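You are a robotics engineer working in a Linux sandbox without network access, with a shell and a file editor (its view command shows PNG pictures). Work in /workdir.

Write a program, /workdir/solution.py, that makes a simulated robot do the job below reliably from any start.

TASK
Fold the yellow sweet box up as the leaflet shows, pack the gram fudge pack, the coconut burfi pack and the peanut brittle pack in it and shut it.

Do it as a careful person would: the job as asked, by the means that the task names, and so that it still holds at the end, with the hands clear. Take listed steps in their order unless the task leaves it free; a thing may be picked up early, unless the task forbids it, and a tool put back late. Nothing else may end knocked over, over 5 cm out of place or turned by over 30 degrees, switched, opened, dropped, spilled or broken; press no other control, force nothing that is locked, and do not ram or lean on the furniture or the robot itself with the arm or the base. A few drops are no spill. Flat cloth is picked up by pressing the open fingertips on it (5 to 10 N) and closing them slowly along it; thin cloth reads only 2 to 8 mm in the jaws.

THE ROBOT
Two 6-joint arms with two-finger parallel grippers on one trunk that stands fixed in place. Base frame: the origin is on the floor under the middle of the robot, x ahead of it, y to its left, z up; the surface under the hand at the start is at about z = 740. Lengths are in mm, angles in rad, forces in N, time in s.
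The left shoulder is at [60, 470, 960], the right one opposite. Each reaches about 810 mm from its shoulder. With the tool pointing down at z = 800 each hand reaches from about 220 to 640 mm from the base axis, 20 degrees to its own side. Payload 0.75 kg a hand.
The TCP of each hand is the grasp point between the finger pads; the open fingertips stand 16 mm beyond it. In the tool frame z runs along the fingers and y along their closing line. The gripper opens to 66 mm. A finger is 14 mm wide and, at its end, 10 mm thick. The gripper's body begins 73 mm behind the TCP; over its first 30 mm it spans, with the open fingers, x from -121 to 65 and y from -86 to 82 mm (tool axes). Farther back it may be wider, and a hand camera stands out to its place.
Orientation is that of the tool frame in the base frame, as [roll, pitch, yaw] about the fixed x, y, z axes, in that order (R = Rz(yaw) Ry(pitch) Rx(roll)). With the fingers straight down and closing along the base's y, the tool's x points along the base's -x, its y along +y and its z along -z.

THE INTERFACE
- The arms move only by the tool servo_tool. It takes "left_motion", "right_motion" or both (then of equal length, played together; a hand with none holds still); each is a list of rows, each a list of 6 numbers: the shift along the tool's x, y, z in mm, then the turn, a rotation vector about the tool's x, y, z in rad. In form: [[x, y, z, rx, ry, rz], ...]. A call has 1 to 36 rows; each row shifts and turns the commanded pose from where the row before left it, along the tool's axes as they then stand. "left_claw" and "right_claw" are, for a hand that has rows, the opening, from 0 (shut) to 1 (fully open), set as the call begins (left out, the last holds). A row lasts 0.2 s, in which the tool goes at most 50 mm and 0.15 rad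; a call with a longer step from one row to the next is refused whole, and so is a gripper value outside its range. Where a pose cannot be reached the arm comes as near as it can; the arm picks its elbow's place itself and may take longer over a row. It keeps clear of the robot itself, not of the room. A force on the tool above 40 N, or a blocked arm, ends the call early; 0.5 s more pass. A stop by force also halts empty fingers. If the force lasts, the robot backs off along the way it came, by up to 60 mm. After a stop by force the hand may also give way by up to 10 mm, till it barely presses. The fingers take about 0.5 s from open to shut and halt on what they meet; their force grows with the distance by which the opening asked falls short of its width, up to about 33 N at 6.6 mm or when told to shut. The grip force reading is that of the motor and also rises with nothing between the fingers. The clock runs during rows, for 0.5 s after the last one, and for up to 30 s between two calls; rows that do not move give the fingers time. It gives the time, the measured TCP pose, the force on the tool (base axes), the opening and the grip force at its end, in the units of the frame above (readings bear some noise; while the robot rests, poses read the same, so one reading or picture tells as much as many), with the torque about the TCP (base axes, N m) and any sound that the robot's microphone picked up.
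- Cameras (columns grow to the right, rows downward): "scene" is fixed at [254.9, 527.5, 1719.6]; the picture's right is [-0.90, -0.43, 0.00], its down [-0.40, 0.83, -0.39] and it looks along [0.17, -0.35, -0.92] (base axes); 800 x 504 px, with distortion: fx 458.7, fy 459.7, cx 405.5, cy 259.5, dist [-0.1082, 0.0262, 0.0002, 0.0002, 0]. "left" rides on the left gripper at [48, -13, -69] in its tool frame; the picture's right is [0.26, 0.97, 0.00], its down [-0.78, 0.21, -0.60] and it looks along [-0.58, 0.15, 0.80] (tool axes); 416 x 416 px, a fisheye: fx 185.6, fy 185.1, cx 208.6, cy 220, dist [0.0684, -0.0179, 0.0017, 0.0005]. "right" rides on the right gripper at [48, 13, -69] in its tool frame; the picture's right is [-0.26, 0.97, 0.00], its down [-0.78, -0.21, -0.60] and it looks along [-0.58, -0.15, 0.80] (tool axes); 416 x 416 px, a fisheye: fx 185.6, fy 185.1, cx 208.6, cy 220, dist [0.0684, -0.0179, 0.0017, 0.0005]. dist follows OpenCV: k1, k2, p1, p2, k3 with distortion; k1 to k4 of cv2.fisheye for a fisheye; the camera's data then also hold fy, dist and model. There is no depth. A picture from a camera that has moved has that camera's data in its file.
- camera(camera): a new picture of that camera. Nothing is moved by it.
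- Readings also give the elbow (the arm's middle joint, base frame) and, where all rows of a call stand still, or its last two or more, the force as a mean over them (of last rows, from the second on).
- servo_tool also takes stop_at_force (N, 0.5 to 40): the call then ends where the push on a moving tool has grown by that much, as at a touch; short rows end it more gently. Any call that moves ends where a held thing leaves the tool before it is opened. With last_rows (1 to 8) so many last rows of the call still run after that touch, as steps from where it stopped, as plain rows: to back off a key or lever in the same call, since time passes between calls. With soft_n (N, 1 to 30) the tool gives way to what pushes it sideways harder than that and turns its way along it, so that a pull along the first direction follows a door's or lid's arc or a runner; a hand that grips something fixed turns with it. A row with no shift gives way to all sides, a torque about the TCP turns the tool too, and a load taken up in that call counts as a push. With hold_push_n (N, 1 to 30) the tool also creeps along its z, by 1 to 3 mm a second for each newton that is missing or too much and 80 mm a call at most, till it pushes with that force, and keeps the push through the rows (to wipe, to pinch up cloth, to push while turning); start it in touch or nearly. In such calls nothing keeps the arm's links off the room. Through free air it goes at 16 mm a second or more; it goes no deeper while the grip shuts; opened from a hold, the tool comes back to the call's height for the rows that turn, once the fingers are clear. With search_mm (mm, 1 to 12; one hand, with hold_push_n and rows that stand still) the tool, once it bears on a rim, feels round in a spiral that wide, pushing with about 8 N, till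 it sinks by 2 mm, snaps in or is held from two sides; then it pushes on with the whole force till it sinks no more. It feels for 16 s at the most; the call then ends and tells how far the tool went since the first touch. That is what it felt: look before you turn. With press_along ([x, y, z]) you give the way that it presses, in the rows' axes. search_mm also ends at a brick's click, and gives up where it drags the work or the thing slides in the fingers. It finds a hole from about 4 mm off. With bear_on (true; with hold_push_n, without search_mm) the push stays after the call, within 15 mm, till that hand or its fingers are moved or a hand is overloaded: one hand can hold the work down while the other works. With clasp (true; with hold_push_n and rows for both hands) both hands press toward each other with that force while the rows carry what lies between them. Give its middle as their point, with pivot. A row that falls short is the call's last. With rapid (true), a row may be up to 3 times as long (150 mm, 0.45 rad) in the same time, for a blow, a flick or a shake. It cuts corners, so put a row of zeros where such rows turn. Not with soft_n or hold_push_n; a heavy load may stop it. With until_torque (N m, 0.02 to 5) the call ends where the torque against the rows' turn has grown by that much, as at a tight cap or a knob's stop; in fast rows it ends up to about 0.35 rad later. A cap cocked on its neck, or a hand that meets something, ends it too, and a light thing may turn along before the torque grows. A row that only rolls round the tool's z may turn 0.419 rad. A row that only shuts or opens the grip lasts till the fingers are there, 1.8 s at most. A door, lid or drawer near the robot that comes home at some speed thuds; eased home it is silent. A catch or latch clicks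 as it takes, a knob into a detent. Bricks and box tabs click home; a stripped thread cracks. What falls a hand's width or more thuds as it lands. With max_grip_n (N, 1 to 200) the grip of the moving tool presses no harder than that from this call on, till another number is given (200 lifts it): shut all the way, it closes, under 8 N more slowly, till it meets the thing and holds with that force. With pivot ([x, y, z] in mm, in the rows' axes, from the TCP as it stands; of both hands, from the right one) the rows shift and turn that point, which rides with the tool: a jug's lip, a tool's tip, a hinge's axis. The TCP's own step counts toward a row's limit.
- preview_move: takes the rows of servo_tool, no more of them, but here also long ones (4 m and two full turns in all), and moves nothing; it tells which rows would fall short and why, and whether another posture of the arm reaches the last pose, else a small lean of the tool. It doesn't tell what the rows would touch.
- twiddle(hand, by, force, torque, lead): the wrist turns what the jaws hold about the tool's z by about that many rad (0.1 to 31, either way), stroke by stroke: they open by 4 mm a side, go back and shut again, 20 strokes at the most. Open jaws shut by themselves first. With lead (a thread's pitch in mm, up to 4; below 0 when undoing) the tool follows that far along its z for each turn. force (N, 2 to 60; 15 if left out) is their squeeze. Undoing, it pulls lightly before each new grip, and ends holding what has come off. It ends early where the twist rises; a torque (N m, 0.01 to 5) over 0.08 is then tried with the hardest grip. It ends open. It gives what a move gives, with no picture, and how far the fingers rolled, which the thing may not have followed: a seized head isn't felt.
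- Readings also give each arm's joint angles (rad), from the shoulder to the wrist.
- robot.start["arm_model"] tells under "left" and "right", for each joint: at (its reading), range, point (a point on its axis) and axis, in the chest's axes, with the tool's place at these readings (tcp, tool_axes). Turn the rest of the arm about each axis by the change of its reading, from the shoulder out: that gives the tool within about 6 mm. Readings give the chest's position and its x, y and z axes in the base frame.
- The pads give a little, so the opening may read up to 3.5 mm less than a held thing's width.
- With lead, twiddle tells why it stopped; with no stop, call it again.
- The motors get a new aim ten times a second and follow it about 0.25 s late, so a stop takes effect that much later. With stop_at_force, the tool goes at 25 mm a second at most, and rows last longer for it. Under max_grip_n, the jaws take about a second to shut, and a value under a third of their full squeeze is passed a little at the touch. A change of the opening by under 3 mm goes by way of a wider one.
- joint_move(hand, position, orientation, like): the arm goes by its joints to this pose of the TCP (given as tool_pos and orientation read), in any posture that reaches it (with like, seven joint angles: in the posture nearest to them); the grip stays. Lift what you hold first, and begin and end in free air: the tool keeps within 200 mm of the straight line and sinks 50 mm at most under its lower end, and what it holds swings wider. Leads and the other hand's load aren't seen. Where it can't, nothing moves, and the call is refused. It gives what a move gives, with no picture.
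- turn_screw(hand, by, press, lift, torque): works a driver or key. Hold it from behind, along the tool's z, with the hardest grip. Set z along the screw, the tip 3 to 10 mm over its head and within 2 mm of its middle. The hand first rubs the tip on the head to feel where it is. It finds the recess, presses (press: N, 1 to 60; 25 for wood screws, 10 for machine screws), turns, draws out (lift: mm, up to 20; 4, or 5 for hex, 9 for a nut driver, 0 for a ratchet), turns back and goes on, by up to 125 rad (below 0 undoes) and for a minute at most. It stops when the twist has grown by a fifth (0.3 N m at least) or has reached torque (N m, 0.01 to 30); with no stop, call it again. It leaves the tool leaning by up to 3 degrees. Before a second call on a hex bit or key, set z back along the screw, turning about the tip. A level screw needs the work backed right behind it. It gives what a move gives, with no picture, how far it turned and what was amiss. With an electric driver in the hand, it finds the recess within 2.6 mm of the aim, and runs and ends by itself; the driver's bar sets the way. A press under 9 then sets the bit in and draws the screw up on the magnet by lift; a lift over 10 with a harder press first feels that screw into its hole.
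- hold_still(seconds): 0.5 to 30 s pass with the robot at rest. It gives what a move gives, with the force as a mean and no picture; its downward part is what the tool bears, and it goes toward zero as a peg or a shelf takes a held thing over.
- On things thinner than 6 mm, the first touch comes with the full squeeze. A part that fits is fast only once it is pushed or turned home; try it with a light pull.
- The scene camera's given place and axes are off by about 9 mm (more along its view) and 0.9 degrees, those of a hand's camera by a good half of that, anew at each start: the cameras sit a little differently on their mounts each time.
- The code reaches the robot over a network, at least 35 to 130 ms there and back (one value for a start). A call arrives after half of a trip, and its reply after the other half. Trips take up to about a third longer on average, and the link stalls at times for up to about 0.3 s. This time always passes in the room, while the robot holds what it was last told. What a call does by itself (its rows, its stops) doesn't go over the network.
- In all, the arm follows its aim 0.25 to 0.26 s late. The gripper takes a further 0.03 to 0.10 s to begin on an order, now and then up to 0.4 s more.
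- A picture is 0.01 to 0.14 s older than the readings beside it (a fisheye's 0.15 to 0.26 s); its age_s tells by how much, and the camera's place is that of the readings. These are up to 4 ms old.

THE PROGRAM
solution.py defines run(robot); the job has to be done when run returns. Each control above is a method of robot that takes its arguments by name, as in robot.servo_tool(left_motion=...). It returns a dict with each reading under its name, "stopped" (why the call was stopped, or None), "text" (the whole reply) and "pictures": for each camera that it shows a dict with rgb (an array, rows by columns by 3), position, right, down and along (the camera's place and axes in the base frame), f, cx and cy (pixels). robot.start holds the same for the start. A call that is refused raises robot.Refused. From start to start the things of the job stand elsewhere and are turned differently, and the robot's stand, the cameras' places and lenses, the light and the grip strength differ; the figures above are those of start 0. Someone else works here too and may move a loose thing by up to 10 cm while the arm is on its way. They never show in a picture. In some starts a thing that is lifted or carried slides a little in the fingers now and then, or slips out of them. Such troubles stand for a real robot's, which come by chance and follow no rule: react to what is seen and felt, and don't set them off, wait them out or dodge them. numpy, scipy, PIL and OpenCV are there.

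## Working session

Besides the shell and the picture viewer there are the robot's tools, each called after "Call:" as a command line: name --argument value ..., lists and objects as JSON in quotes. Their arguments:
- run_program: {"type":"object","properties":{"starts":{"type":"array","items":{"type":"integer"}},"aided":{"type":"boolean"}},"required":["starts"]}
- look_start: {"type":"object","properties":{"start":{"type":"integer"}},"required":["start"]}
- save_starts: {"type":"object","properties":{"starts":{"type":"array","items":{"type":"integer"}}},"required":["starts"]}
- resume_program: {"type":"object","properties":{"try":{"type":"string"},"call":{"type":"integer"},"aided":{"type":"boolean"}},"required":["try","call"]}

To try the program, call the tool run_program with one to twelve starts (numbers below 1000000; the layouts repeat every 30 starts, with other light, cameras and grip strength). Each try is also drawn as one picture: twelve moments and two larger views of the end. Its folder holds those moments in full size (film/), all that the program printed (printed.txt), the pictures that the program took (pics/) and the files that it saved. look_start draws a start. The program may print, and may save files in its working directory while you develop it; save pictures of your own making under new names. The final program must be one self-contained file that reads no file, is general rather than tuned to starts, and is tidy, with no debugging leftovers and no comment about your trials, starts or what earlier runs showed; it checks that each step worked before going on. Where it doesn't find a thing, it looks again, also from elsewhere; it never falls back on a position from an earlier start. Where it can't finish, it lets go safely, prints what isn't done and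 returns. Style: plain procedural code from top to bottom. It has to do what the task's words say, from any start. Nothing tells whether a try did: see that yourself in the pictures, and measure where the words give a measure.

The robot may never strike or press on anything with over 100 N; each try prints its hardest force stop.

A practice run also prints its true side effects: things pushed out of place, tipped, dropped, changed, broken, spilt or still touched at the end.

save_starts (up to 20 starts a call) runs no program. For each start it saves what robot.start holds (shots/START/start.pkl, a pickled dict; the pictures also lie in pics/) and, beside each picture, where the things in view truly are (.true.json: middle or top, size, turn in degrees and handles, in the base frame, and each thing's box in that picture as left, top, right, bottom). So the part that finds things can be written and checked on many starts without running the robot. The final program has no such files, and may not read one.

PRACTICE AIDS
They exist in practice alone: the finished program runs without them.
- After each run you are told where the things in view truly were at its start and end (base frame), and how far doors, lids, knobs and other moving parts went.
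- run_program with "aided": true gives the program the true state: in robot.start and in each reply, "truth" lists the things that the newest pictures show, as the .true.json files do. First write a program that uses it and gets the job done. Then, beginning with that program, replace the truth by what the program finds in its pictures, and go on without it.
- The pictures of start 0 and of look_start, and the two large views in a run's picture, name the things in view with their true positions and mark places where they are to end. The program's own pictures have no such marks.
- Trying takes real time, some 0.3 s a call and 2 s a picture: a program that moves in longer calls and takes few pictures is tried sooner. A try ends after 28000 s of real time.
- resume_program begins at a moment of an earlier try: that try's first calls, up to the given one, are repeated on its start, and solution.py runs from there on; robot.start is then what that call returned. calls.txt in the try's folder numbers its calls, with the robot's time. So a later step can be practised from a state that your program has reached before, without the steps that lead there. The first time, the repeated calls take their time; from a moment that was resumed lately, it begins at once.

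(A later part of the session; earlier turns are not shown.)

```bash
cd /workdir; cat src/a_arm.py
```

```text
"""Folds the yellow sweet box, packs the three sweet packs in it and shuts it.

Lengths are in mm. Poses are 4 x 4 matrices. The box frame has its origin in the
middle of the box's floor, x to the right and y toward the lid.
"""
from itertools import product

import cv2
import numpy as np
from scipy.ndimage import map_coordinates
from scipy.optimize import least_squares
from scipy.spatial.transform import Rotation, Slerp

TABLE = 740.0
HANDS = ("left", "right")
SIDE = {"left": -1.0, "right": 1.0}
UP = np.array([0.0, 0.0, 1.0])

UPPER_ARM, ELBOW_OFFSET, FOREARM, HAND_LENGTH = 300.0, 59.55, 300.0, 199.7
JOINT_LOW = np.array([-3.0, -1.8, 0.3, -3.0, 0.15, -3.0])
JOINT_HIGH = np.array([3.0, 1.18, 3.05, 3.0, 2.15, 3.0])
JOINT_STIFFNESS = np.array([43.0, 265.0, 227.0, 10.4, 37.0, 10.4])
JOINT_LAG = np.radians([0.15, 1.1, 0.27, 0.15, 0.22, 0.15])
TIP, PAD, OPENING = 16.0, 10.0, 66.0

world = {}


class Trouble(Exception):
    """A step did not work and cannot be put right."""


# ---------------------------------------------------------------- geometry

def unit(v):
    v = np.asarray(v, float)
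    return v / np.linalg.norm(v)


def sind(degrees):
    return np.sin(np.radians(degrees))


def cosd(degrees):
    return np.cos(np.radians(degrees))


def wrap(degrees):
    return (degrees + 180.0) % 360.0 - 180.0


def rot_y(a):
    c, s = np.cos(a), np.sin(a)
    return np.array([[c, 0, s], [0, 1, 0], [-s, 0, c]])


def rot_z(a):
    c, s = np.cos(a), np.sin(a)
    return np.array([[c, -s, 0], [s, c, 0], [0, 0, 1]])


def rotation(vector):
    return cv2.Rodrigues(np.asarray(vector, float))[0]


def rotation_vector(matrix):
    return Rotation.from_matrix(matrix).as_rotvec()


def pose(position=(0, 0, 0), axes=np.eye(3)):
    result = np.eye(4)
    result[:3, :3], result[:3, 3] = axes, position
    return result


def inverse(p):
    return pose(-p[:3, :3].T @ p[:3, 3], p[:3, :3].T)


def apply(p, points):
    return np.asarray(points, float) @ p[:3, :3].T + p[:3, 3]


def turn_about(point, axis, degrees):
    axes = rotation(unit(axis) * np.radians(degrees))
    return pose(point - axes @ np.asarray(point, float), axes)


def flat_pose(x, y, yaw, z=TABLE):
    return pose((x, y, z), rot_z(np.radians(yaw)))


def yaw_of(p):
    return np.degrees(np.arctan2(p[1, 0], p[0, 0]))


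def tool_axes(along, closing):
    z = unit(along)
    y = unit(closing - z * (np.asarray(closing, float) @ z))
    return np.column_stack([np.cross(y, z), y, z])


def leaning(heading, tilt):
    """The direction that points down, tilted toward a heading."""
    return np.array([cosd(heading) * sind(tilt), sind(heading) * sind(tilt), -cosd(tilt)])


def tool_at(point, axes, spot=(0, 0, TIP)):
    """The tool pose that puts a spot of the tool on a point."""
    return pose(np.asarray(point, float) - axes @ np.asarray(spot, float), axes)


def raised(p, height):
    return pose(UP * height) @ p


# ---------------------------------------------------------------- the arms

def arm_points(hand, q):
    """The tool pose, the elbow and the wrist for these joint angles."""
    axes = rot_z(SIDE[hand] * q[0]) @ rot_y(q[1])
    elbow = world["shoulder"][hand] + axes @ [ELBOW_OFFSET, 0, UPPER_ARM]
    axes = axes @ rot_y(q[2])
    wrist = elbow + axes[:, 2] * FOREARM
    axes = axes @ rot_z(SIDE[hand] * q[3]) @ rot_y(q[4]) @ rot_z(SIDE[hand] * q[5])
    return pose(wrist + axes[:, 2] * HAND_LENGTH, axes), elbow, wrist


def forward(hand, q):
    return arm_points(hand, q)[0]


def joints_for(hand, p):
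    """The joint angles for a tool pose; beyond reach, those of the stretched arm."""
    wrist = p[:3, 3] - p[:3, 2] * HAND_LENGTH - world["shoulder"][hand]
    upper, skew = np.hypot(ELBOW_OFFSET, UPPER_ARM), np.arctan2(ELBOW_OFFSET, UPPER_ARM)
    bend = np.arccos(np.clip((wrist @ wrist - upper ** 2 - FOREARM ** 2) / (2 * upper * FOREARM), -1, 1))
    heading = np.arctan2(wrist[1], wrist[0])
    lift = (np.arctan2(np.hypot(wrist[0], wrist[1]), wrist[2]) - skew
            - np.arctan2(FOREARM * np.sin(bend), upper + FOREARM * np.cos(bend)))
    m = (rot_z(heading) @ rot_y(lift + bend + skew)).T @ p[:3, :3]
    s = SIDE[hand]
    return np.array([s * heading, lift, bend + skew, s * np.arctan2(m[1, 2], m[0, 2]),
                     np.arccos(np.clip(m[2, 2], -1, 1)), s * np.arctan2(m[2, 1], -m[2, 0])])


def room_in_joints(hand, poses):
    """How far (rad) the joints stay from their ends through these poses; below 0 they are out of reach."""
    q = np.array([joints_for(hand, p) for p in poses]) - world["offset"][hand]
    if np.any(np.abs(np.diff(q, axis=0)) > np.pi):
        return -1.0
    return min((q - JOINT_LOW).min(), (JOINT_HIGH - q).min())


def jacobian(hand, q):
    """The tool's shift (m) and turn per joint angle."""
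    here = forward(hand, q)
    columns = []
    for step in 1e-5 * np.eye(6):
        there = forward(hand, q + step)
        spin = there[:3, :3] @ here[:3, :3].T
        columns.append(np.r_[(there[:3, 3] - here[:3, 3]) / 1000, spin[2, 1], spin[0, 2], spin[1, 0]] / 1e-5)
    return np.array(columns).T


def read_pose(hand):
    reply = world["reply"]
    return pose(reply[hand + "_tool_pos"], Rotation.from_euler("xyz", reply[hand + "_orientation"]).as_matrix())


def read_joints(hand):
    coarse = np.delete(world["reply"][hand + "_joint angles"], 2)
    fine = joints_for(hand, read_pose(hand))
    return fine if np.abs(fine - coarse).max() < 0.02 else coarse


def true_joints(hand):
    return read_joints(hand) + world["offset"][hand]


def true_pose(hand):
    return forward(hand, true_joints(hand))


def aimed_pose(hand):
    return forward(hand, world["aim"][hand])


def gap(hand):
    return world["reply"][hand + "_finger_gap"]


def friction_and_sag(hand, q):
    """How far each joint lags behind its command, and how far the weight pulls it."""
    tool, elbow, wrist = arm_points(hand, q)
    out = rot_z(SIDE[hand] * q[0])[:, 0]
    levers = (np.array([elbow, wrist, tool[:3, 3]]) - world["shoulder"][hand]) @ out
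    load = levers @ [0.0092, 0.0092, 0.004]
    return JOINT_LAG, np.radians([0, 0.2 * load - 0.95, 0.1, 0, 0, 0])


def start_arms(robot):
    start = robot.start
    world.update(robot=robot, reply=start, clicks=0, pinned={})
    world["shoulder"] = {h: np.array(start["arm_model"][h]["point"][1]) + [0, 0, 960] for h in HANDS}
    for key in ("offset", "lead", "trim"):
        world[key] = {h: np.zeros(6) for h in HANDS}
    world["push"] = {h: np.zeros(3) for h in HANDS}
    world["spot"] = {h: np.zeros(3) for h in HANDS}
    world["aim"] = {h: read_joints(h) for h in HANDS}
    world["command"] = {h: read_pose(h) for h in HANDS}


def between(a, b, count):
    turns = Slerp([0, 1], Rotation.from_matrix([a[:3, :3], b[:3, :3]]))
    return [pose(a[:3, 3] + (b[:3, 3] - a[:3, 3]) * t, turns(t).as_matrix())
            for t in np.arange(1, count + 1) / count]


def steps_between(a, b, step, turn):
    angle = np.linalg.norm(rotation_vector(a[:3, :3].T @ b[:3, :3]))
    return max(1, int(np.ceil(max(np.linalg.norm(b[:3, 3] - a[:3, 3]) / step, angle / turn) - 1e-6)))


def joint_path(hand, poses, step=25.0, turn=0.1):
    """Joint angles along straight lines through the poses."""
    way = [aimed_pose(hand)]
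    for goal in poses:
        way += between(way[-1], goal, steps_between(way[-1], goal, step, turn))
    if len(way) > 1 and room_in_joints(hand, way[1:]) < 0:
        raise Trouble(f"the {hand} arm cannot reach where it is needed")
    return [joints_for(hand, p) for p in way[1:]]


def spring_for(hand, q, force):
    """How far the joints give way when the hand presses with this force at its spot of contact."""
    lever = forward(hand, q)[:3, :3] @ world["spot"][hand] / 1000
    return jacobian(hand, q).T @ np.r_[force, np.cross(lever, force)] / JOINT_STIFFNESS


def command_for(hand, q):
    """The pose to command so that the soft joints come to q and press with the hand's push."""
    lag, sag = friction_and_sag(hand, q)
    world["lead"][hand] = np.clip(world["lead"][hand] + 12 * (q - world["aim"][hand]), -lag, lag)
    world["aim"][hand] = q
    spring = spring_for(hand, q, world["push"][hand])
    return forward(hand, q - world["offset"][hand] + world["lead"][hand] + world["trim"][hand] + spring - sag)


def play(paths, grips=None, parts=1, carrying=False, **options):
    """Plays joint paths, one entry a row. Returns False if they were cut short."""
    count = max(len(path) for path in paths.values())
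    rows = {hand: [] for hand in paths}
    for i in range(count):
        goals = {h: command_for(h, path[min(i, len(path) - 1)]) for h, path in paths.items()}
        pieces = max(parts, *(steps_between(world["command"][h], goals[h], 48.0, 0.145) for h in paths))
        for hand in paths:
            for p in between(world["command"][hand], goals[hand], pieces):
                step = inverse(world["command"][hand]) @ p
                rows[hand].append(np.r_[step[:3, 3], rotation_vector(step[:3, :3])].tolist())
                world["command"][hand] = p
    for first in range(0, max(len(r) for r in rows.values()), 36):
        call = {hand + "_motion": rows[hand][first:first + 36] for hand in paths}
        for hand, width in (grips or {}).items():
            call[hand + "_claw"] = float(np.clip(width / OPENING, 0, 1))
        note(world["robot"].servo_tool(**call, **options))
        if world["reply"]["stopped"] or any("out of reach" in key for key in world["reply"]):
            return recover(paths, grips, carrying)
    return True


def note(reply):
    world["reply"] = reply
    world["clicks"] += str(reply.get("heard", "")).count("click")


def recover(paths, grips, carrying):
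    """A stop leaves both hands slack. A hand that was not at fault presses again, and after a harmless stop all goes on."""
    why = str(world["reply"]["stopped"])
    world["command"] = {hand: read_pose(hand) for hand in HANDS}
    idle = [hand for hand in HANDS if hand not in paths]
    overloaded = [hand for hand in idle if hand + " hand" in why and np.linalg.norm(world["push"][hand]) > 8]
    for hand in overloaded:
        world["push"][hand] = 0.8 * world["push"][hand]
    if overloaded or ("left the tool" in why and not carrying):
        return play({hand: rest_of(hand, paths.get(hand, [world["aim"][hand]])) for hand in HANDS}, grips, 3, carrying)
    for hand in HANDS:
        if hand in paths or not world["push"][hand].any():
            world["aim"][hand] = true_joints(hand)
            world["lead"][hand], world["trim"][hand], world["push"][hand] = np.zeros(6), np.zeros(6), np.zeros(3)
    for hand in idle:
        if world["push"][hand].any():
            play({hand: [world["aim"][hand]]}, parts=6)
    return False


def realign():
    """A stop between two calls goes unreported. It shows in that the free left hand misses its aim, or the right is slack."""
    if np.linalg.norm((true_pose("left") - aimed_pose("left"))[:3, 3]) > 9:
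        world["command"]["left"] = true_pose("left") @ inverse(aimed_pose("left")) @ world["command"]["left"]
    if world["push"]["right"][2] < -8 and world["reply"]["right_ft_force"][2] < 5:
        world["command"]["right"] = read_pose("right")
        play({"right": [world["aim"]["right"]]}, parts=6)


def rest_of(hand, path):
    return path[np.linalg.norm(np.array(path) - true_joints(hand), axis=1).argmin():]


def move(hand, *poses, grip=None, step=25.0, turn=0.1, wait=0, **options):
    """Moves a hand along straight lines; the grip (mm) is set as the move begins."""
    path = joint_path(hand, poses, step, turn) or [world["aim"][hand]]
    return play({hand: path + [path[-1]] * wait}, None if grip is None else {hand: grip}, **options)


def pause(seconds):
    note(world["robot"].hold_still(seconds=seconds))


def set_grip(hand, width, wait=2, **options):
    return move(hand, grip=width, wait=wait, **options)


def press(hand, force, spot=None):
    """Leans the hand on what it touches with this force (N, base axes) at a spot of the tool."""
    q, before = world["aim"][hand], world["push"][hand]
    if spot is not None:
        world["spot"][hand] = np.asarray(spot, float)
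    change = np.asarray(force, float) - before
    world["lead"][hand] = np.clip(world["lead"][hand] + 6 * spring_for(hand, q, change), -JOINT_LAG, JOINT_LAG)
    world["push"][hand] = np.asarray(force, float)
    return play({hand: [q]}, parts=int(np.linalg.norm(change) / 4) + 2)


def settle(hand, tolerance=1.2, tries=3):
    """Trims the command until the hand, in free air, stands where it is aimed."""
    for _ in range(tries):
        q = world["aim"][hand]
        miss = q - true_joints(hand)
        effect = jacobian(hand, q) * miss
        if np.linalg.norm(effect[:3].sum(1)) * 1000 < tolerance and np.linalg.norm(effect[3:].sum(1)) < 0.008:
            return
        matters = np.maximum(np.linalg.norm(effect[:3], axis=0) * 1000, np.abs(miss) * 120) > 0.4 * tolerance
        lead = np.where(matters, np.sign(miss) * friction_and_sag(hand, q)[0], world["lead"][hand])
        onward = matters & (lead * world["lead"][hand] > 0)
        trim = world["trim"][hand] + np.where(onward, miss, np.where(matters, 0.5 * miss, 0))
        world["trim"][hand], world["lead"][hand] = np.clip(trim, -0.1, 0.1), lead
        move(hand)


def swing(hand, goal, grip=None, carrying=False):
    """Moves a hand along a path that is straight in the joints."""
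    if room_in_joints(hand, [goal]) < 0:
        raise Trouble(f"the {hand} arm cannot reach where it is needed")
    q, target = world["aim"][hand], joints_for(hand, goal)
    count = int(max(np.abs(target - q).max() / 0.11, np.linalg.norm(goal[:3, 3] - aimed_pose(hand)[:3, 3]) / 32)) + 1
    world["trim"][hand] = np.zeros(6)
    path = [q + (target - q) * (i + 1) / count for i in range(count)]
    return play({hand: path}, None if grip is None else {hand: grip}, carrying=carrying)
```

```bash
cd /workdir; cat src/f_fold.py
```

```text
# ---------------------------------------------------------------- basic moves

PRESSING_EDGE = {"left": (0, -PAD, TIP), "right": (7, 0, TIP)}


def set_down(hand, p, grip, force, spot=(0, 0, TIP)):
    """Brings the fingertips down on a flat surface and leans on it."""
    swing(hand, raised(p @ pose((0, 0, -50)), 15), grip=grip)
    move(hand, raised(p, 6))
    settle(hand)
    move(hand, p, step=3)
    press(hand, -force * UP, spot)


def let_up(hand, distance):
    """Stops pressing and withdraws: the left hand straight up, the right along its fingers."""
    press(hand, (0, 0, 0))
    lifted = raised(aimed_pose(hand), 15)
    move(hand, lifted, raised(lifted, distance) if hand == "left" else lifted @ pose((0, 0, -distance)))


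def pressing_pose(hand, point):
    """How a hand presses on a point. The right slants as far as its reach needs.

    The nearer its shoulder, the stiffer the left arm: the higher it aims, and the more its fingers trail, lest they wedge."""
    distance = distance_from(hand, point)
    if hand == "left":
        axes = tool_axes(leaning(180, np.interp(distance, (320, 500), (28, 0))), (-1, 0, 0))
        return tool_at(point + 0.025 * (370 - distance) * UP, axes, PRESSING_EDGE[hand])
    heading = heading_from(hand, point) + np.interp(point[0], (290, 360), (20, 0))
    axes = tool_axes(leaning(heading, np.interp(distance, (630, 712), (28, 44))), leaning(heading + 90, 90))
    return tool_at(point, axes, PRESSING_EDGE[hand])


def pin(hand, spot, force, grip=0.0):
    """Pins a spot of the flat card to the table."""
    set_down(hand, pressing_pose(hand, apply(world["box"], (*spot, CARD))), grip, force, PRESSING_EDGE[hand])
    world["pinned"][hand] = np.r_[spot, apply(true_pose(hand), PRESSING_EDGE[hand])[2] - TABLE]


def slide(hands, goal, force=8.0):
    """Slides the card under the pinning fingertips toward the goal."""
    def way(hand, boxes, lag=0):
        return [joints_for(hand, pressing_pose(hand, apply(box, world["pinned"][hand]) + lag)) for box in boxes]

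    def way_left(hand, box):
        return (apply(box, world["pinned"][hand]) - apply(true_pose(hand), world["spot"][hand])) * (1, 1, 0)

    boxes = between(world["box"], goal, steps_between(world["box"], goal, 8.0, 0.03))
    for hand in hands:
        press(hand, force * (0.2 * way_left(hand, goal) / max(np.linalg.norm(way_left(hand, goal)), 40) - UP))
    if play({hand: way(hand, boxes) for hand in hands}):
        play({hand: way(hand, [goal] * 4, np.clip(way_left(hand, goal), -12, 12)) for hand in hands})
        for hand in hands:
            world["push"][hand] = -force * UP
        play({hand: way(hand, [goal] * 3) for hand in hands})
    world["box"] = min(boxes, key=lambda box: np.linalg.norm(way_left("left", box)))
    for hand in hands:
        let_up(hand, 120 if hand == "left" else 20)


def finger_on(name, along, bulk):
    """The pose of the shut fingers as a function of where their leading edge is, out from a crease and above it.

    The hand's bulky side points along the box's direction bulk."""
    frame = crease(name, along, **FLAT)
    axes = tool_axes(-UP, np.cross(UP, frame[:3, :3].T @ world["box"][:3, :3] @ bulk))
    leading = -axes[0] * (7, PAD, 0) + (0, 0, TIP)

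    def finger(x, z, tilt=0.0):
        return frame @ tool_at((x, 0, z - CARD / 2), rot_y(np.radians(tilt)) @ axes, leading)

    return finger


def lift_edge(name, along, length, bulk, top, push=4.0):
    """Lifts a flat panel: the shut fingers push against its edge, which clings to them as they rise."""
    frame, finger = crease(name, along, **FLAT), finger_on(name, along, bulk)
    set_down("left", finger(length + 6, 0.3), 0, 2)
    press("left", -2 * UP - push * frame[:3, 0])
    move("left", finger(length - 2, -0.7), step=2)
    world["push"]["left"] = -push * frame[:3, 0]
    move("left", *[finger((length - 2) * cosd(a), (length - 2) * sind(a)) for a in range(2, top + 1, 2)])
    return finger


def crease_up(name, along, length, bulk, top, push=4.0):
    """Lifts a flat panel far enough that it stays clear of the table."""
    finger = lift_edge(name, along, length, bulk, top, push)
    world["push"]["left"] = np.zeros(3)
    pause(3)
    move("left", finger(length + 15, length * sind(top)), step=10)
    move("left", raised(aimed_pose("left"), 90))


def wing_grasp(wall, lid, wing):
    frame = folded(crease("left wing", 174, back=wall, lid=lid), wing)
    return frame @ tool_at((32, 0, 0), tool_axes((-cosd(20), sind(20), 0), UP), (0, 0, 7))


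def lift_wing():
    crease_up("left wing", 205, 64.4, (0, 1, 0), 52)
    observe(wing=36)


def lead_back_wall(stages):
    """Takes the left wing in the jaws and leads back wall, lid and wing through stages: their angles and a wait."""
    start = (angle("back"), angle("lid"), max(angle("wing"), 52 - 1.3 * angle("back")))
    aside = apply(world["box"], (-185, 20, 160))
    swing("left", pose(aside, wing_grasp(*start)[:3, :3]), grip=46)
    move("left", wing_grasp(*start) @ pose((0, 0, -75)), wing_grasp(*start) @ pose((0, 0, -50)))
    settle("left")
    move("left", wing_grasp(*start), step=8)
    set_grip("left", 0)
    for *goal, wait in stages if gap("left") > 0.9 else ():
        count = int(np.abs(np.subtract(goal, start)).max() / 4) + 2
        move("left", *[wing_grasp(*turns) for turns in np.linspace(start, goal, count)[1:]])
        if wait:
            pause(wait)
        start = goal
    set_grip("left", 46)
    clear = aimed_pose("left") @ pose((0, 0, -75))
    move("left", clear, pose(aside, clear[:3, :3]))


def overfold_back_wall():
    """Folds the back wall well over and holds it there, so that it springs back to upright."""
    rising = [stage for stage in ((45, 0, 40, 0), (90, -10, 15, 0)) if stage[0] > angle("back") + 20]
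    lead_back_wall(rising + [(140, -28, -28, 0), (155, -38, -38, 3), (161, -41, -41, 3), (167, -44, -42, 8),
                             (120, -15, -20, 0), (90, 8, 5, 0)])
    observe(back=89, lid=0, wing=-8, left_back_ear=-36, right_back_ear=-36)


def nudge_back_wall():
    lead_back_wall([(98, 0, angle("wing"), 2)])
    observe(back=88)


def behind_front_wall(a):
    """The pose in which the shut fingers hold the front wall at this angle from outside."""
    finger = finger_on("front", 60, (-1, 0, 0))
    if a < 90:
        return finger(72 * cosd(a), max(3, 72 * sind(a) - 16))
    radius = np.interp(a, (90, 150), (56, 48))
    return finger(radius * cosd(a) + CARD / 2, radius * sind(a) + CARD, np.interp(a, (90, 150), (0, 12)))


def lift_front_wall():
    crease_up("front", 86, 72.2, (-1, 0, 0), 50, 3.0)
    observe(front=15)


def overfold_front_wall(peak=149):
    """Pushes the raised front wall well over and holds it there, so that it springs back to upright."""
    now = angle("front")
    start = pose(-15 * world["box"][:3, 1]) @ behind_front_wall(now)
    swing("left", raised(start, 70), grip=0)
    move("left", start)
    settle("left")
    world["push"]["left"] = np.interp(now, (10, 20), (1.5, 0)) * world["box"][:3, 1]
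    way = [behind_front_wall(a) for a in np.linspace(now, peak, 20)]
    if move("left", *way[:5], step=10):
        world["push"]["left"] = np.zeros(3)
        move("left", *way[5:], step=10)
    press("left", -14 * UP, (0, 0, TIP))
    pause(10)
    press("left", (0, 0, 0))
    move("left", *map(behind_front_wall, np.linspace(peak, 65, 9)), raised(behind_front_wall(65), 80))
    observe(front=90, left_front_ear=-20, right_front_ear=-20)


def fold_in(part, peak=152):
    """Pushes an ear or a wing well over and holds it there.

    The push is low down, where it hardly tips the wall or the lid that bears it. The hand's place along the
    crease, its tilt and its heading go from a first to a last value."""
    name = named(part)
    first, last, reach = {"front ear": ((-77, 44, -5), (-81, 42, 12), 44), "back ear": ((86, 55, 3), (96, 48, 38), 48),
                          "wing": ((196, 60, 0), (196, 62, 28), 48)}.get(part, ((200, 45, 90), (200, 45, 90), 48))

    def behind(a, away, radius=reach):
        along, tilt, heading = (np.interp(a, (45, 140), pair) for pair in zip(first, last))
        heading = 90 - facing() * (90 - max(heading, least))
        axes = tool_axes(leaning(heading, tilt), leaning(heading + 90, 90))
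        return tool_at(apply(folded(crease(name, along), a), (radius, 0, -away)), world["box"][:3, :3] @ axes)

    now = min(angle(part), 80)
    for least in range(first[2], first[2] + 30, 4):
        start = behind(now, 26, 72)
        if room_in_joints("left", [start, start @ pose((0, 0, -70))]) > 0.05:
            break
    if part != name:
        swing("left", pose(apply(world["box"], (-220 * facing(), -40, 150)), start[:3, :3]), grip=0)
        move("left", start @ pose((0, 0, -70)))
    else:
        swing("left", start @ pose((0, 0, -70)), grip=0)
    move("left", start, behind(now, 24), step=12)
    move("left", *[behind(a, np.interp(a, (60, 120), (11, 7))) for a in np.linspace(now, peak, 20)], step=10)
    pause(10)
    way_back = [behind(a, 8, reach - 2) for a in (130, 110, 90, 70)]
    move("left", *way_back, way_back[-1] @ pose((0, 0, -110)))
    observe(**{name: 90})


def flap_point(outer, top, total, along_inner):
    """A point on the outside of the inner wall, in the frame of the side's crease."""
    def ray(a):
        return np.array([cosd(a), 0, sind(a)])
    return 72.5 * ray(outer) + 5.8 * ray(outer + top) + along_inner * ray(total) + CARD / 2 * ray(total - 90)


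def flap_angles():
    outer, top, inner = map(angle, ("outer", "top", "inner"))
    return outer, top, outer + top + inner


def lift_flap():
    crease_up(named("top"), -10, 76.2, (-facing(), 0, 0), 56)
    observe(outer=2, inner=30)


def raise_flap():
    """The slanting fingers reach under the lifted inner wall, close to its crease, and lead the outer wall up."""
    frame, axes = crease(named("outer"), -40), tool_axes(leaning(180, 26), leaning(270, 90))

    def under(outer):
        total = outer + np.interp(outer, (0, 35), (68, 45))
        return frame @ tool_at(flap_point(outer, 0, total, 18), axes, (-7, 0, TIP))

    now = max(0, angle("outer") - 8)
    start = pose(78 * frame[:3, 0]) @ under(now)
    swing("left", raised(start, 90), grip=0)
    move("left", raised(start, 8))
    settle("left")
    move("left", start, step=9)
    for first in (now + 5, now + 18):
        if move("left", *map(under, np.linspace(first, 85, 17)), step=9):
            break
    pause(8)
    way_back = [under(a) for a in (75, 65, 55, 45, 35)]
    move("left", *way_back, way_back[-1] @ pose((0, 0, -80)))
    observe(outer=47, inner=40)


def nudge_front_wall():
    start = pose(-15 * world["box"][:3, 1]) @ behind_front_wall(min(angle("front"), 85))
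    swing("left", raised(start, 70), grip=0)
    move("left", start)
    settle("left")
    move("left", behind_front_wall(96), step=4)
    move("left", start, raised(start, 90))
    observe(front=90)


def side_tool(tilt):
    """The frame of the side's crease, and in it the axes of a hand that leans outward by tilt."""
    along, lean = (-32, 19) if facing() > 0 else (-12, 0)
    closing = np.array([cosd(tilt), 0, -sind(tilt)])
    axes = tool_axes(np.cross((0, 1, 0), closing) * cosd(lean) - (0, sind(lean), 0), closing)
    return crease(named("outer"), along), axes


def crease_wall_top():
    """The shut fingers push the side upright just above its upper creases and press the strip between them flat.

    Where the inner wall already hangs over, they lead the side up by its ridge."""
    tip = (7 * (facing() > 0), -PAD, TIP)

    def finger(point, tilt):
        frame, axes = side_tool(tilt)
        return frame @ tool_at(point, axes, tip)

    inward = -side_tool(0)[0][:3, 0]
    outer, _, total = flap_angles()
    stages, across = [(25, 170, 6, 4), (45, 180, 0, 8), (70, 180, 0, 11), (80, 180, 0, 13), (85, 180, 0, 16)], 0.0
    if total - outer < 92:
        way = [finger(flap_point(*state, 10), tilt)
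               for *state, tilt in np.linspace((*flap_angles(), 38), (91, 8, 145, 12), 12)]
        swing("left", pose(-60 * inward + 70 * UP) @ way[0], grip=0)
        move("left", pose(-10 * inward) @ way[0])
        settle("left")
        move("left", *way, step=6)
    else:
        angles = np.linspace(outer, 91, 9)
        way = [finger(flap_point(a, 50, a + 92, 9), 98 - a) for a in angles]
        swing("left", way[0] @ pose((0, 0, -80)), grip=0)
        move("left", way[0] @ pose((0, 0, -10)))
        settle("left")
        move("left", way[0], step=4)
        for a, p in zip(angles, way):
            world["push"]["left"], world["spot"]["left"] = 7 * (cosd(a) * inward - sind(a) * UP) + inward, np.array(tip)
            move("left", p, step=4, turn=0.05, parts=2)
        stages, across = stages[1:], 1.0
    for top, total, tilt, down in stages:
        miss = (true_pose("left") - aimed_pose("left"))[:3, 3]
        if down > 13 and miss[2] < -0.5:
            break
        across += 0.2 * (2 - miss @ inward)
        press("left", np.clip(across, -1, 2) * inward - down * UP, tip)
        move("left", finger(flap_point(91, top, total, 10), tilt), step=3, turn=0.05)
    pause(6)
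    press("left", (0, 0, 0))
    move("left", raised(aimed_pose("left"), 70))
    observe(outer=51, top=44, inner=max(32, flap_angles()[2] - outer - 40))


def roll_side():
    """One finger pushes the outer wall upright, the other the inner wall over, and the jaws shut on both."""
    def fork(point, tilt, width=OPENING):
        frame, axes = side_tool(tilt)
        return frame @ tool_at(point, axes, (0, width / 2, TIP))

    def on_outer(a, off=0.0):
        return np.array([58 * cosd(a) + off * sind(a), 0, 58 * sind(a) - off * cosd(a)])

    inward = -side_tool(0)[0][:3, 0]
    outer, top, total = flap_angles()
    tilt = next((t for t in range(46, 70, 2) if np.dot(
        on_outer(outer, 7) + OPENING * np.array([-cosd(t), 0, sind(t)]) - flap_point(outer, top, total, 0),
        (sind(total), 0, -cosd(total))) > 0), 70)
    start = fork(on_outer(outer, 7), tilt)
    swing("left", raised(start @ pose((0, 0, -70)), 40), grip=OPENING)
    move("left", start @ pose((0, 0, -60)))
    settle("left")
    move("left", start, *[fork(on_outer(a, 1), t) for a, t in np.linspace((outer, tilt), (91, 46), 10)], step=8)
    press("left", 0.5 * inward, (0, 0, TIP))
    last = (58, 46, OPENING)
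    for top, total, along_inner, tilt in ((55, 190, 24, 38), (62, 202, 27, 31), (69, 214, 30, 24), (76, 226, 33, 17),
                                          (83, 238, 38, 10), (90, 246, 48, 3)):
        touch = flap_point(90, top, total, along_inner)
        width = (CARD / 2 - touch[0]) / cosd(tilt)
        stage = (touch[2] - width * sind(tilt), tilt, width)
        for height, tilt, width in np.linspace(last, stage, int((last[2] - width) / 5) + 2)[1:]:
            move("left", fork((CARD / 2, 0, height), tilt, width), grip=width, step=6)
        last = stage
    world["push"]["left"] = np.zeros(3)
    clicks = world["clicks"]
    for height in (26, 19):
        move("left", fork((CARD / 2, 0, height), 0, 20), grip=20, step=3, max_grip_n=200)
        move("left", fork((CARD / 2, 0, height + 1), 0, 7), grip=0, step=3, wait=5, max_grip_n=28)
        if gap("left") < 11:
            break
    set_grip("left", 0, wait=5, max_grip_n=10)
    for force, deeper in ((10, 1), (15, 3), (19, 5), (21, 8), (21, 12)) if gap("left") < 11 else ():
        if press("left", -force * UP) and world["clicks"] == clicks:
            move("left", fork((CARD / 2, 0, height - deeper), -1, 7), step=2)
        if world["clicks"] > clicks or not world["push"]["left"].any():
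            break
    press("left", (0, 0, 0))
    set_grip("left", 36, max_grip_n=200)
    move("left", aimed_pose("left") @ pose((0, 0, -100)))
    observe(outer=90, top=82, inner=98)


def seat_side(force):
    """Presses on the side wall's top, so that its tabs sit deep in their slots."""
    frame, axes = side_tool(-5)
    set_down("left", frame @ tool_at((-7, 0, 73.5), axes, (7 * (facing() > 0), 0, TIP)), 0, force)
    let_up("left", 70)
    observe(top=90, inner=90)


def carry_box(goal, turn):
    """Takes the box by its front wall to a new place; it turns the way that is nearest to turn (degrees)."""
    here, lift = world["box"], 20
    turn += wrap(yaw_of(goal) - yaw_of(here) - turn)
    (x0, x1), (y0, y1) = np.array([here[:2, 3], goal[:2, 3]]).T
    boxes = [flat_pose(np.interp(t, (0, 0.3, 0.7, 1), (x0, max(x1, 365), max(x1, 365), x1)),
                       np.interp(t, (0, 0.1, 0.5, 1), (y0, y0 + lift, y0 + lift, y1)),
                       yaw_of(here) + t * turn, TABLE + lift) for t in np.linspace(0, 1, 31)]
    wall = inverse(here) @ folded(crease("front"), angle("front"))
    grasps = [wall @ tool_at((45, 0, 0), tool_axes((-1, 0, 0), (0, 0, s))) for s in (1, -1)]
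    grasp = max(grasps, key=lambda g: room_in_joints("left", [box @ g for box in boxes]))
    swing("left", raised(here @ grasp, 110), grip=40)
    move("left", raised(here @ grasp, 45))
    settle("left")
    move("left", here @ grasp, step=10)
    set_grip("left", 0)
    if gap("left") > 0.9:
        if move("left", *[box @ grasp for box in boxes], goal @ grasp, step=12, carrying=True):
            settle("left")
        there = true_pose("left") @ inverse(grasp)
        world["box"] = flat_pose(*there[:2, 3], yaw_of(there))
    set_grip("left", 40)
    move("left", raised(aimed_pose("left"), 110))
    observe()


def corner_hold(box):
    """The pose in which the right hand's open fingers lie across the front corner, one on each wall."""
    s = np.sign(box[0, 1])
    heading = 90 + 52 * s
    middle = (68 * s, -31 - 72.2 * cosd(angle("front")), 73)
    return box @ tool_at(middle, tool_axes(leaning(heading, 72), leaning(heading + 90, 90)), (7, 0, TIP - 12))


def hold_corner():
    """Leans the right hand on the corner; where that makes it slide and tip the box, it goes back by as much."""
    goal = corner_hold(world["box"])
    set_down("right", goal, OPENING, 14, (7, 0, TIP - 12))
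    slip = (true_pose("right") - goal)[:3, 3] * (1, 1, 0)
    move("right", pose(-slip) @ goal, step=2)
```

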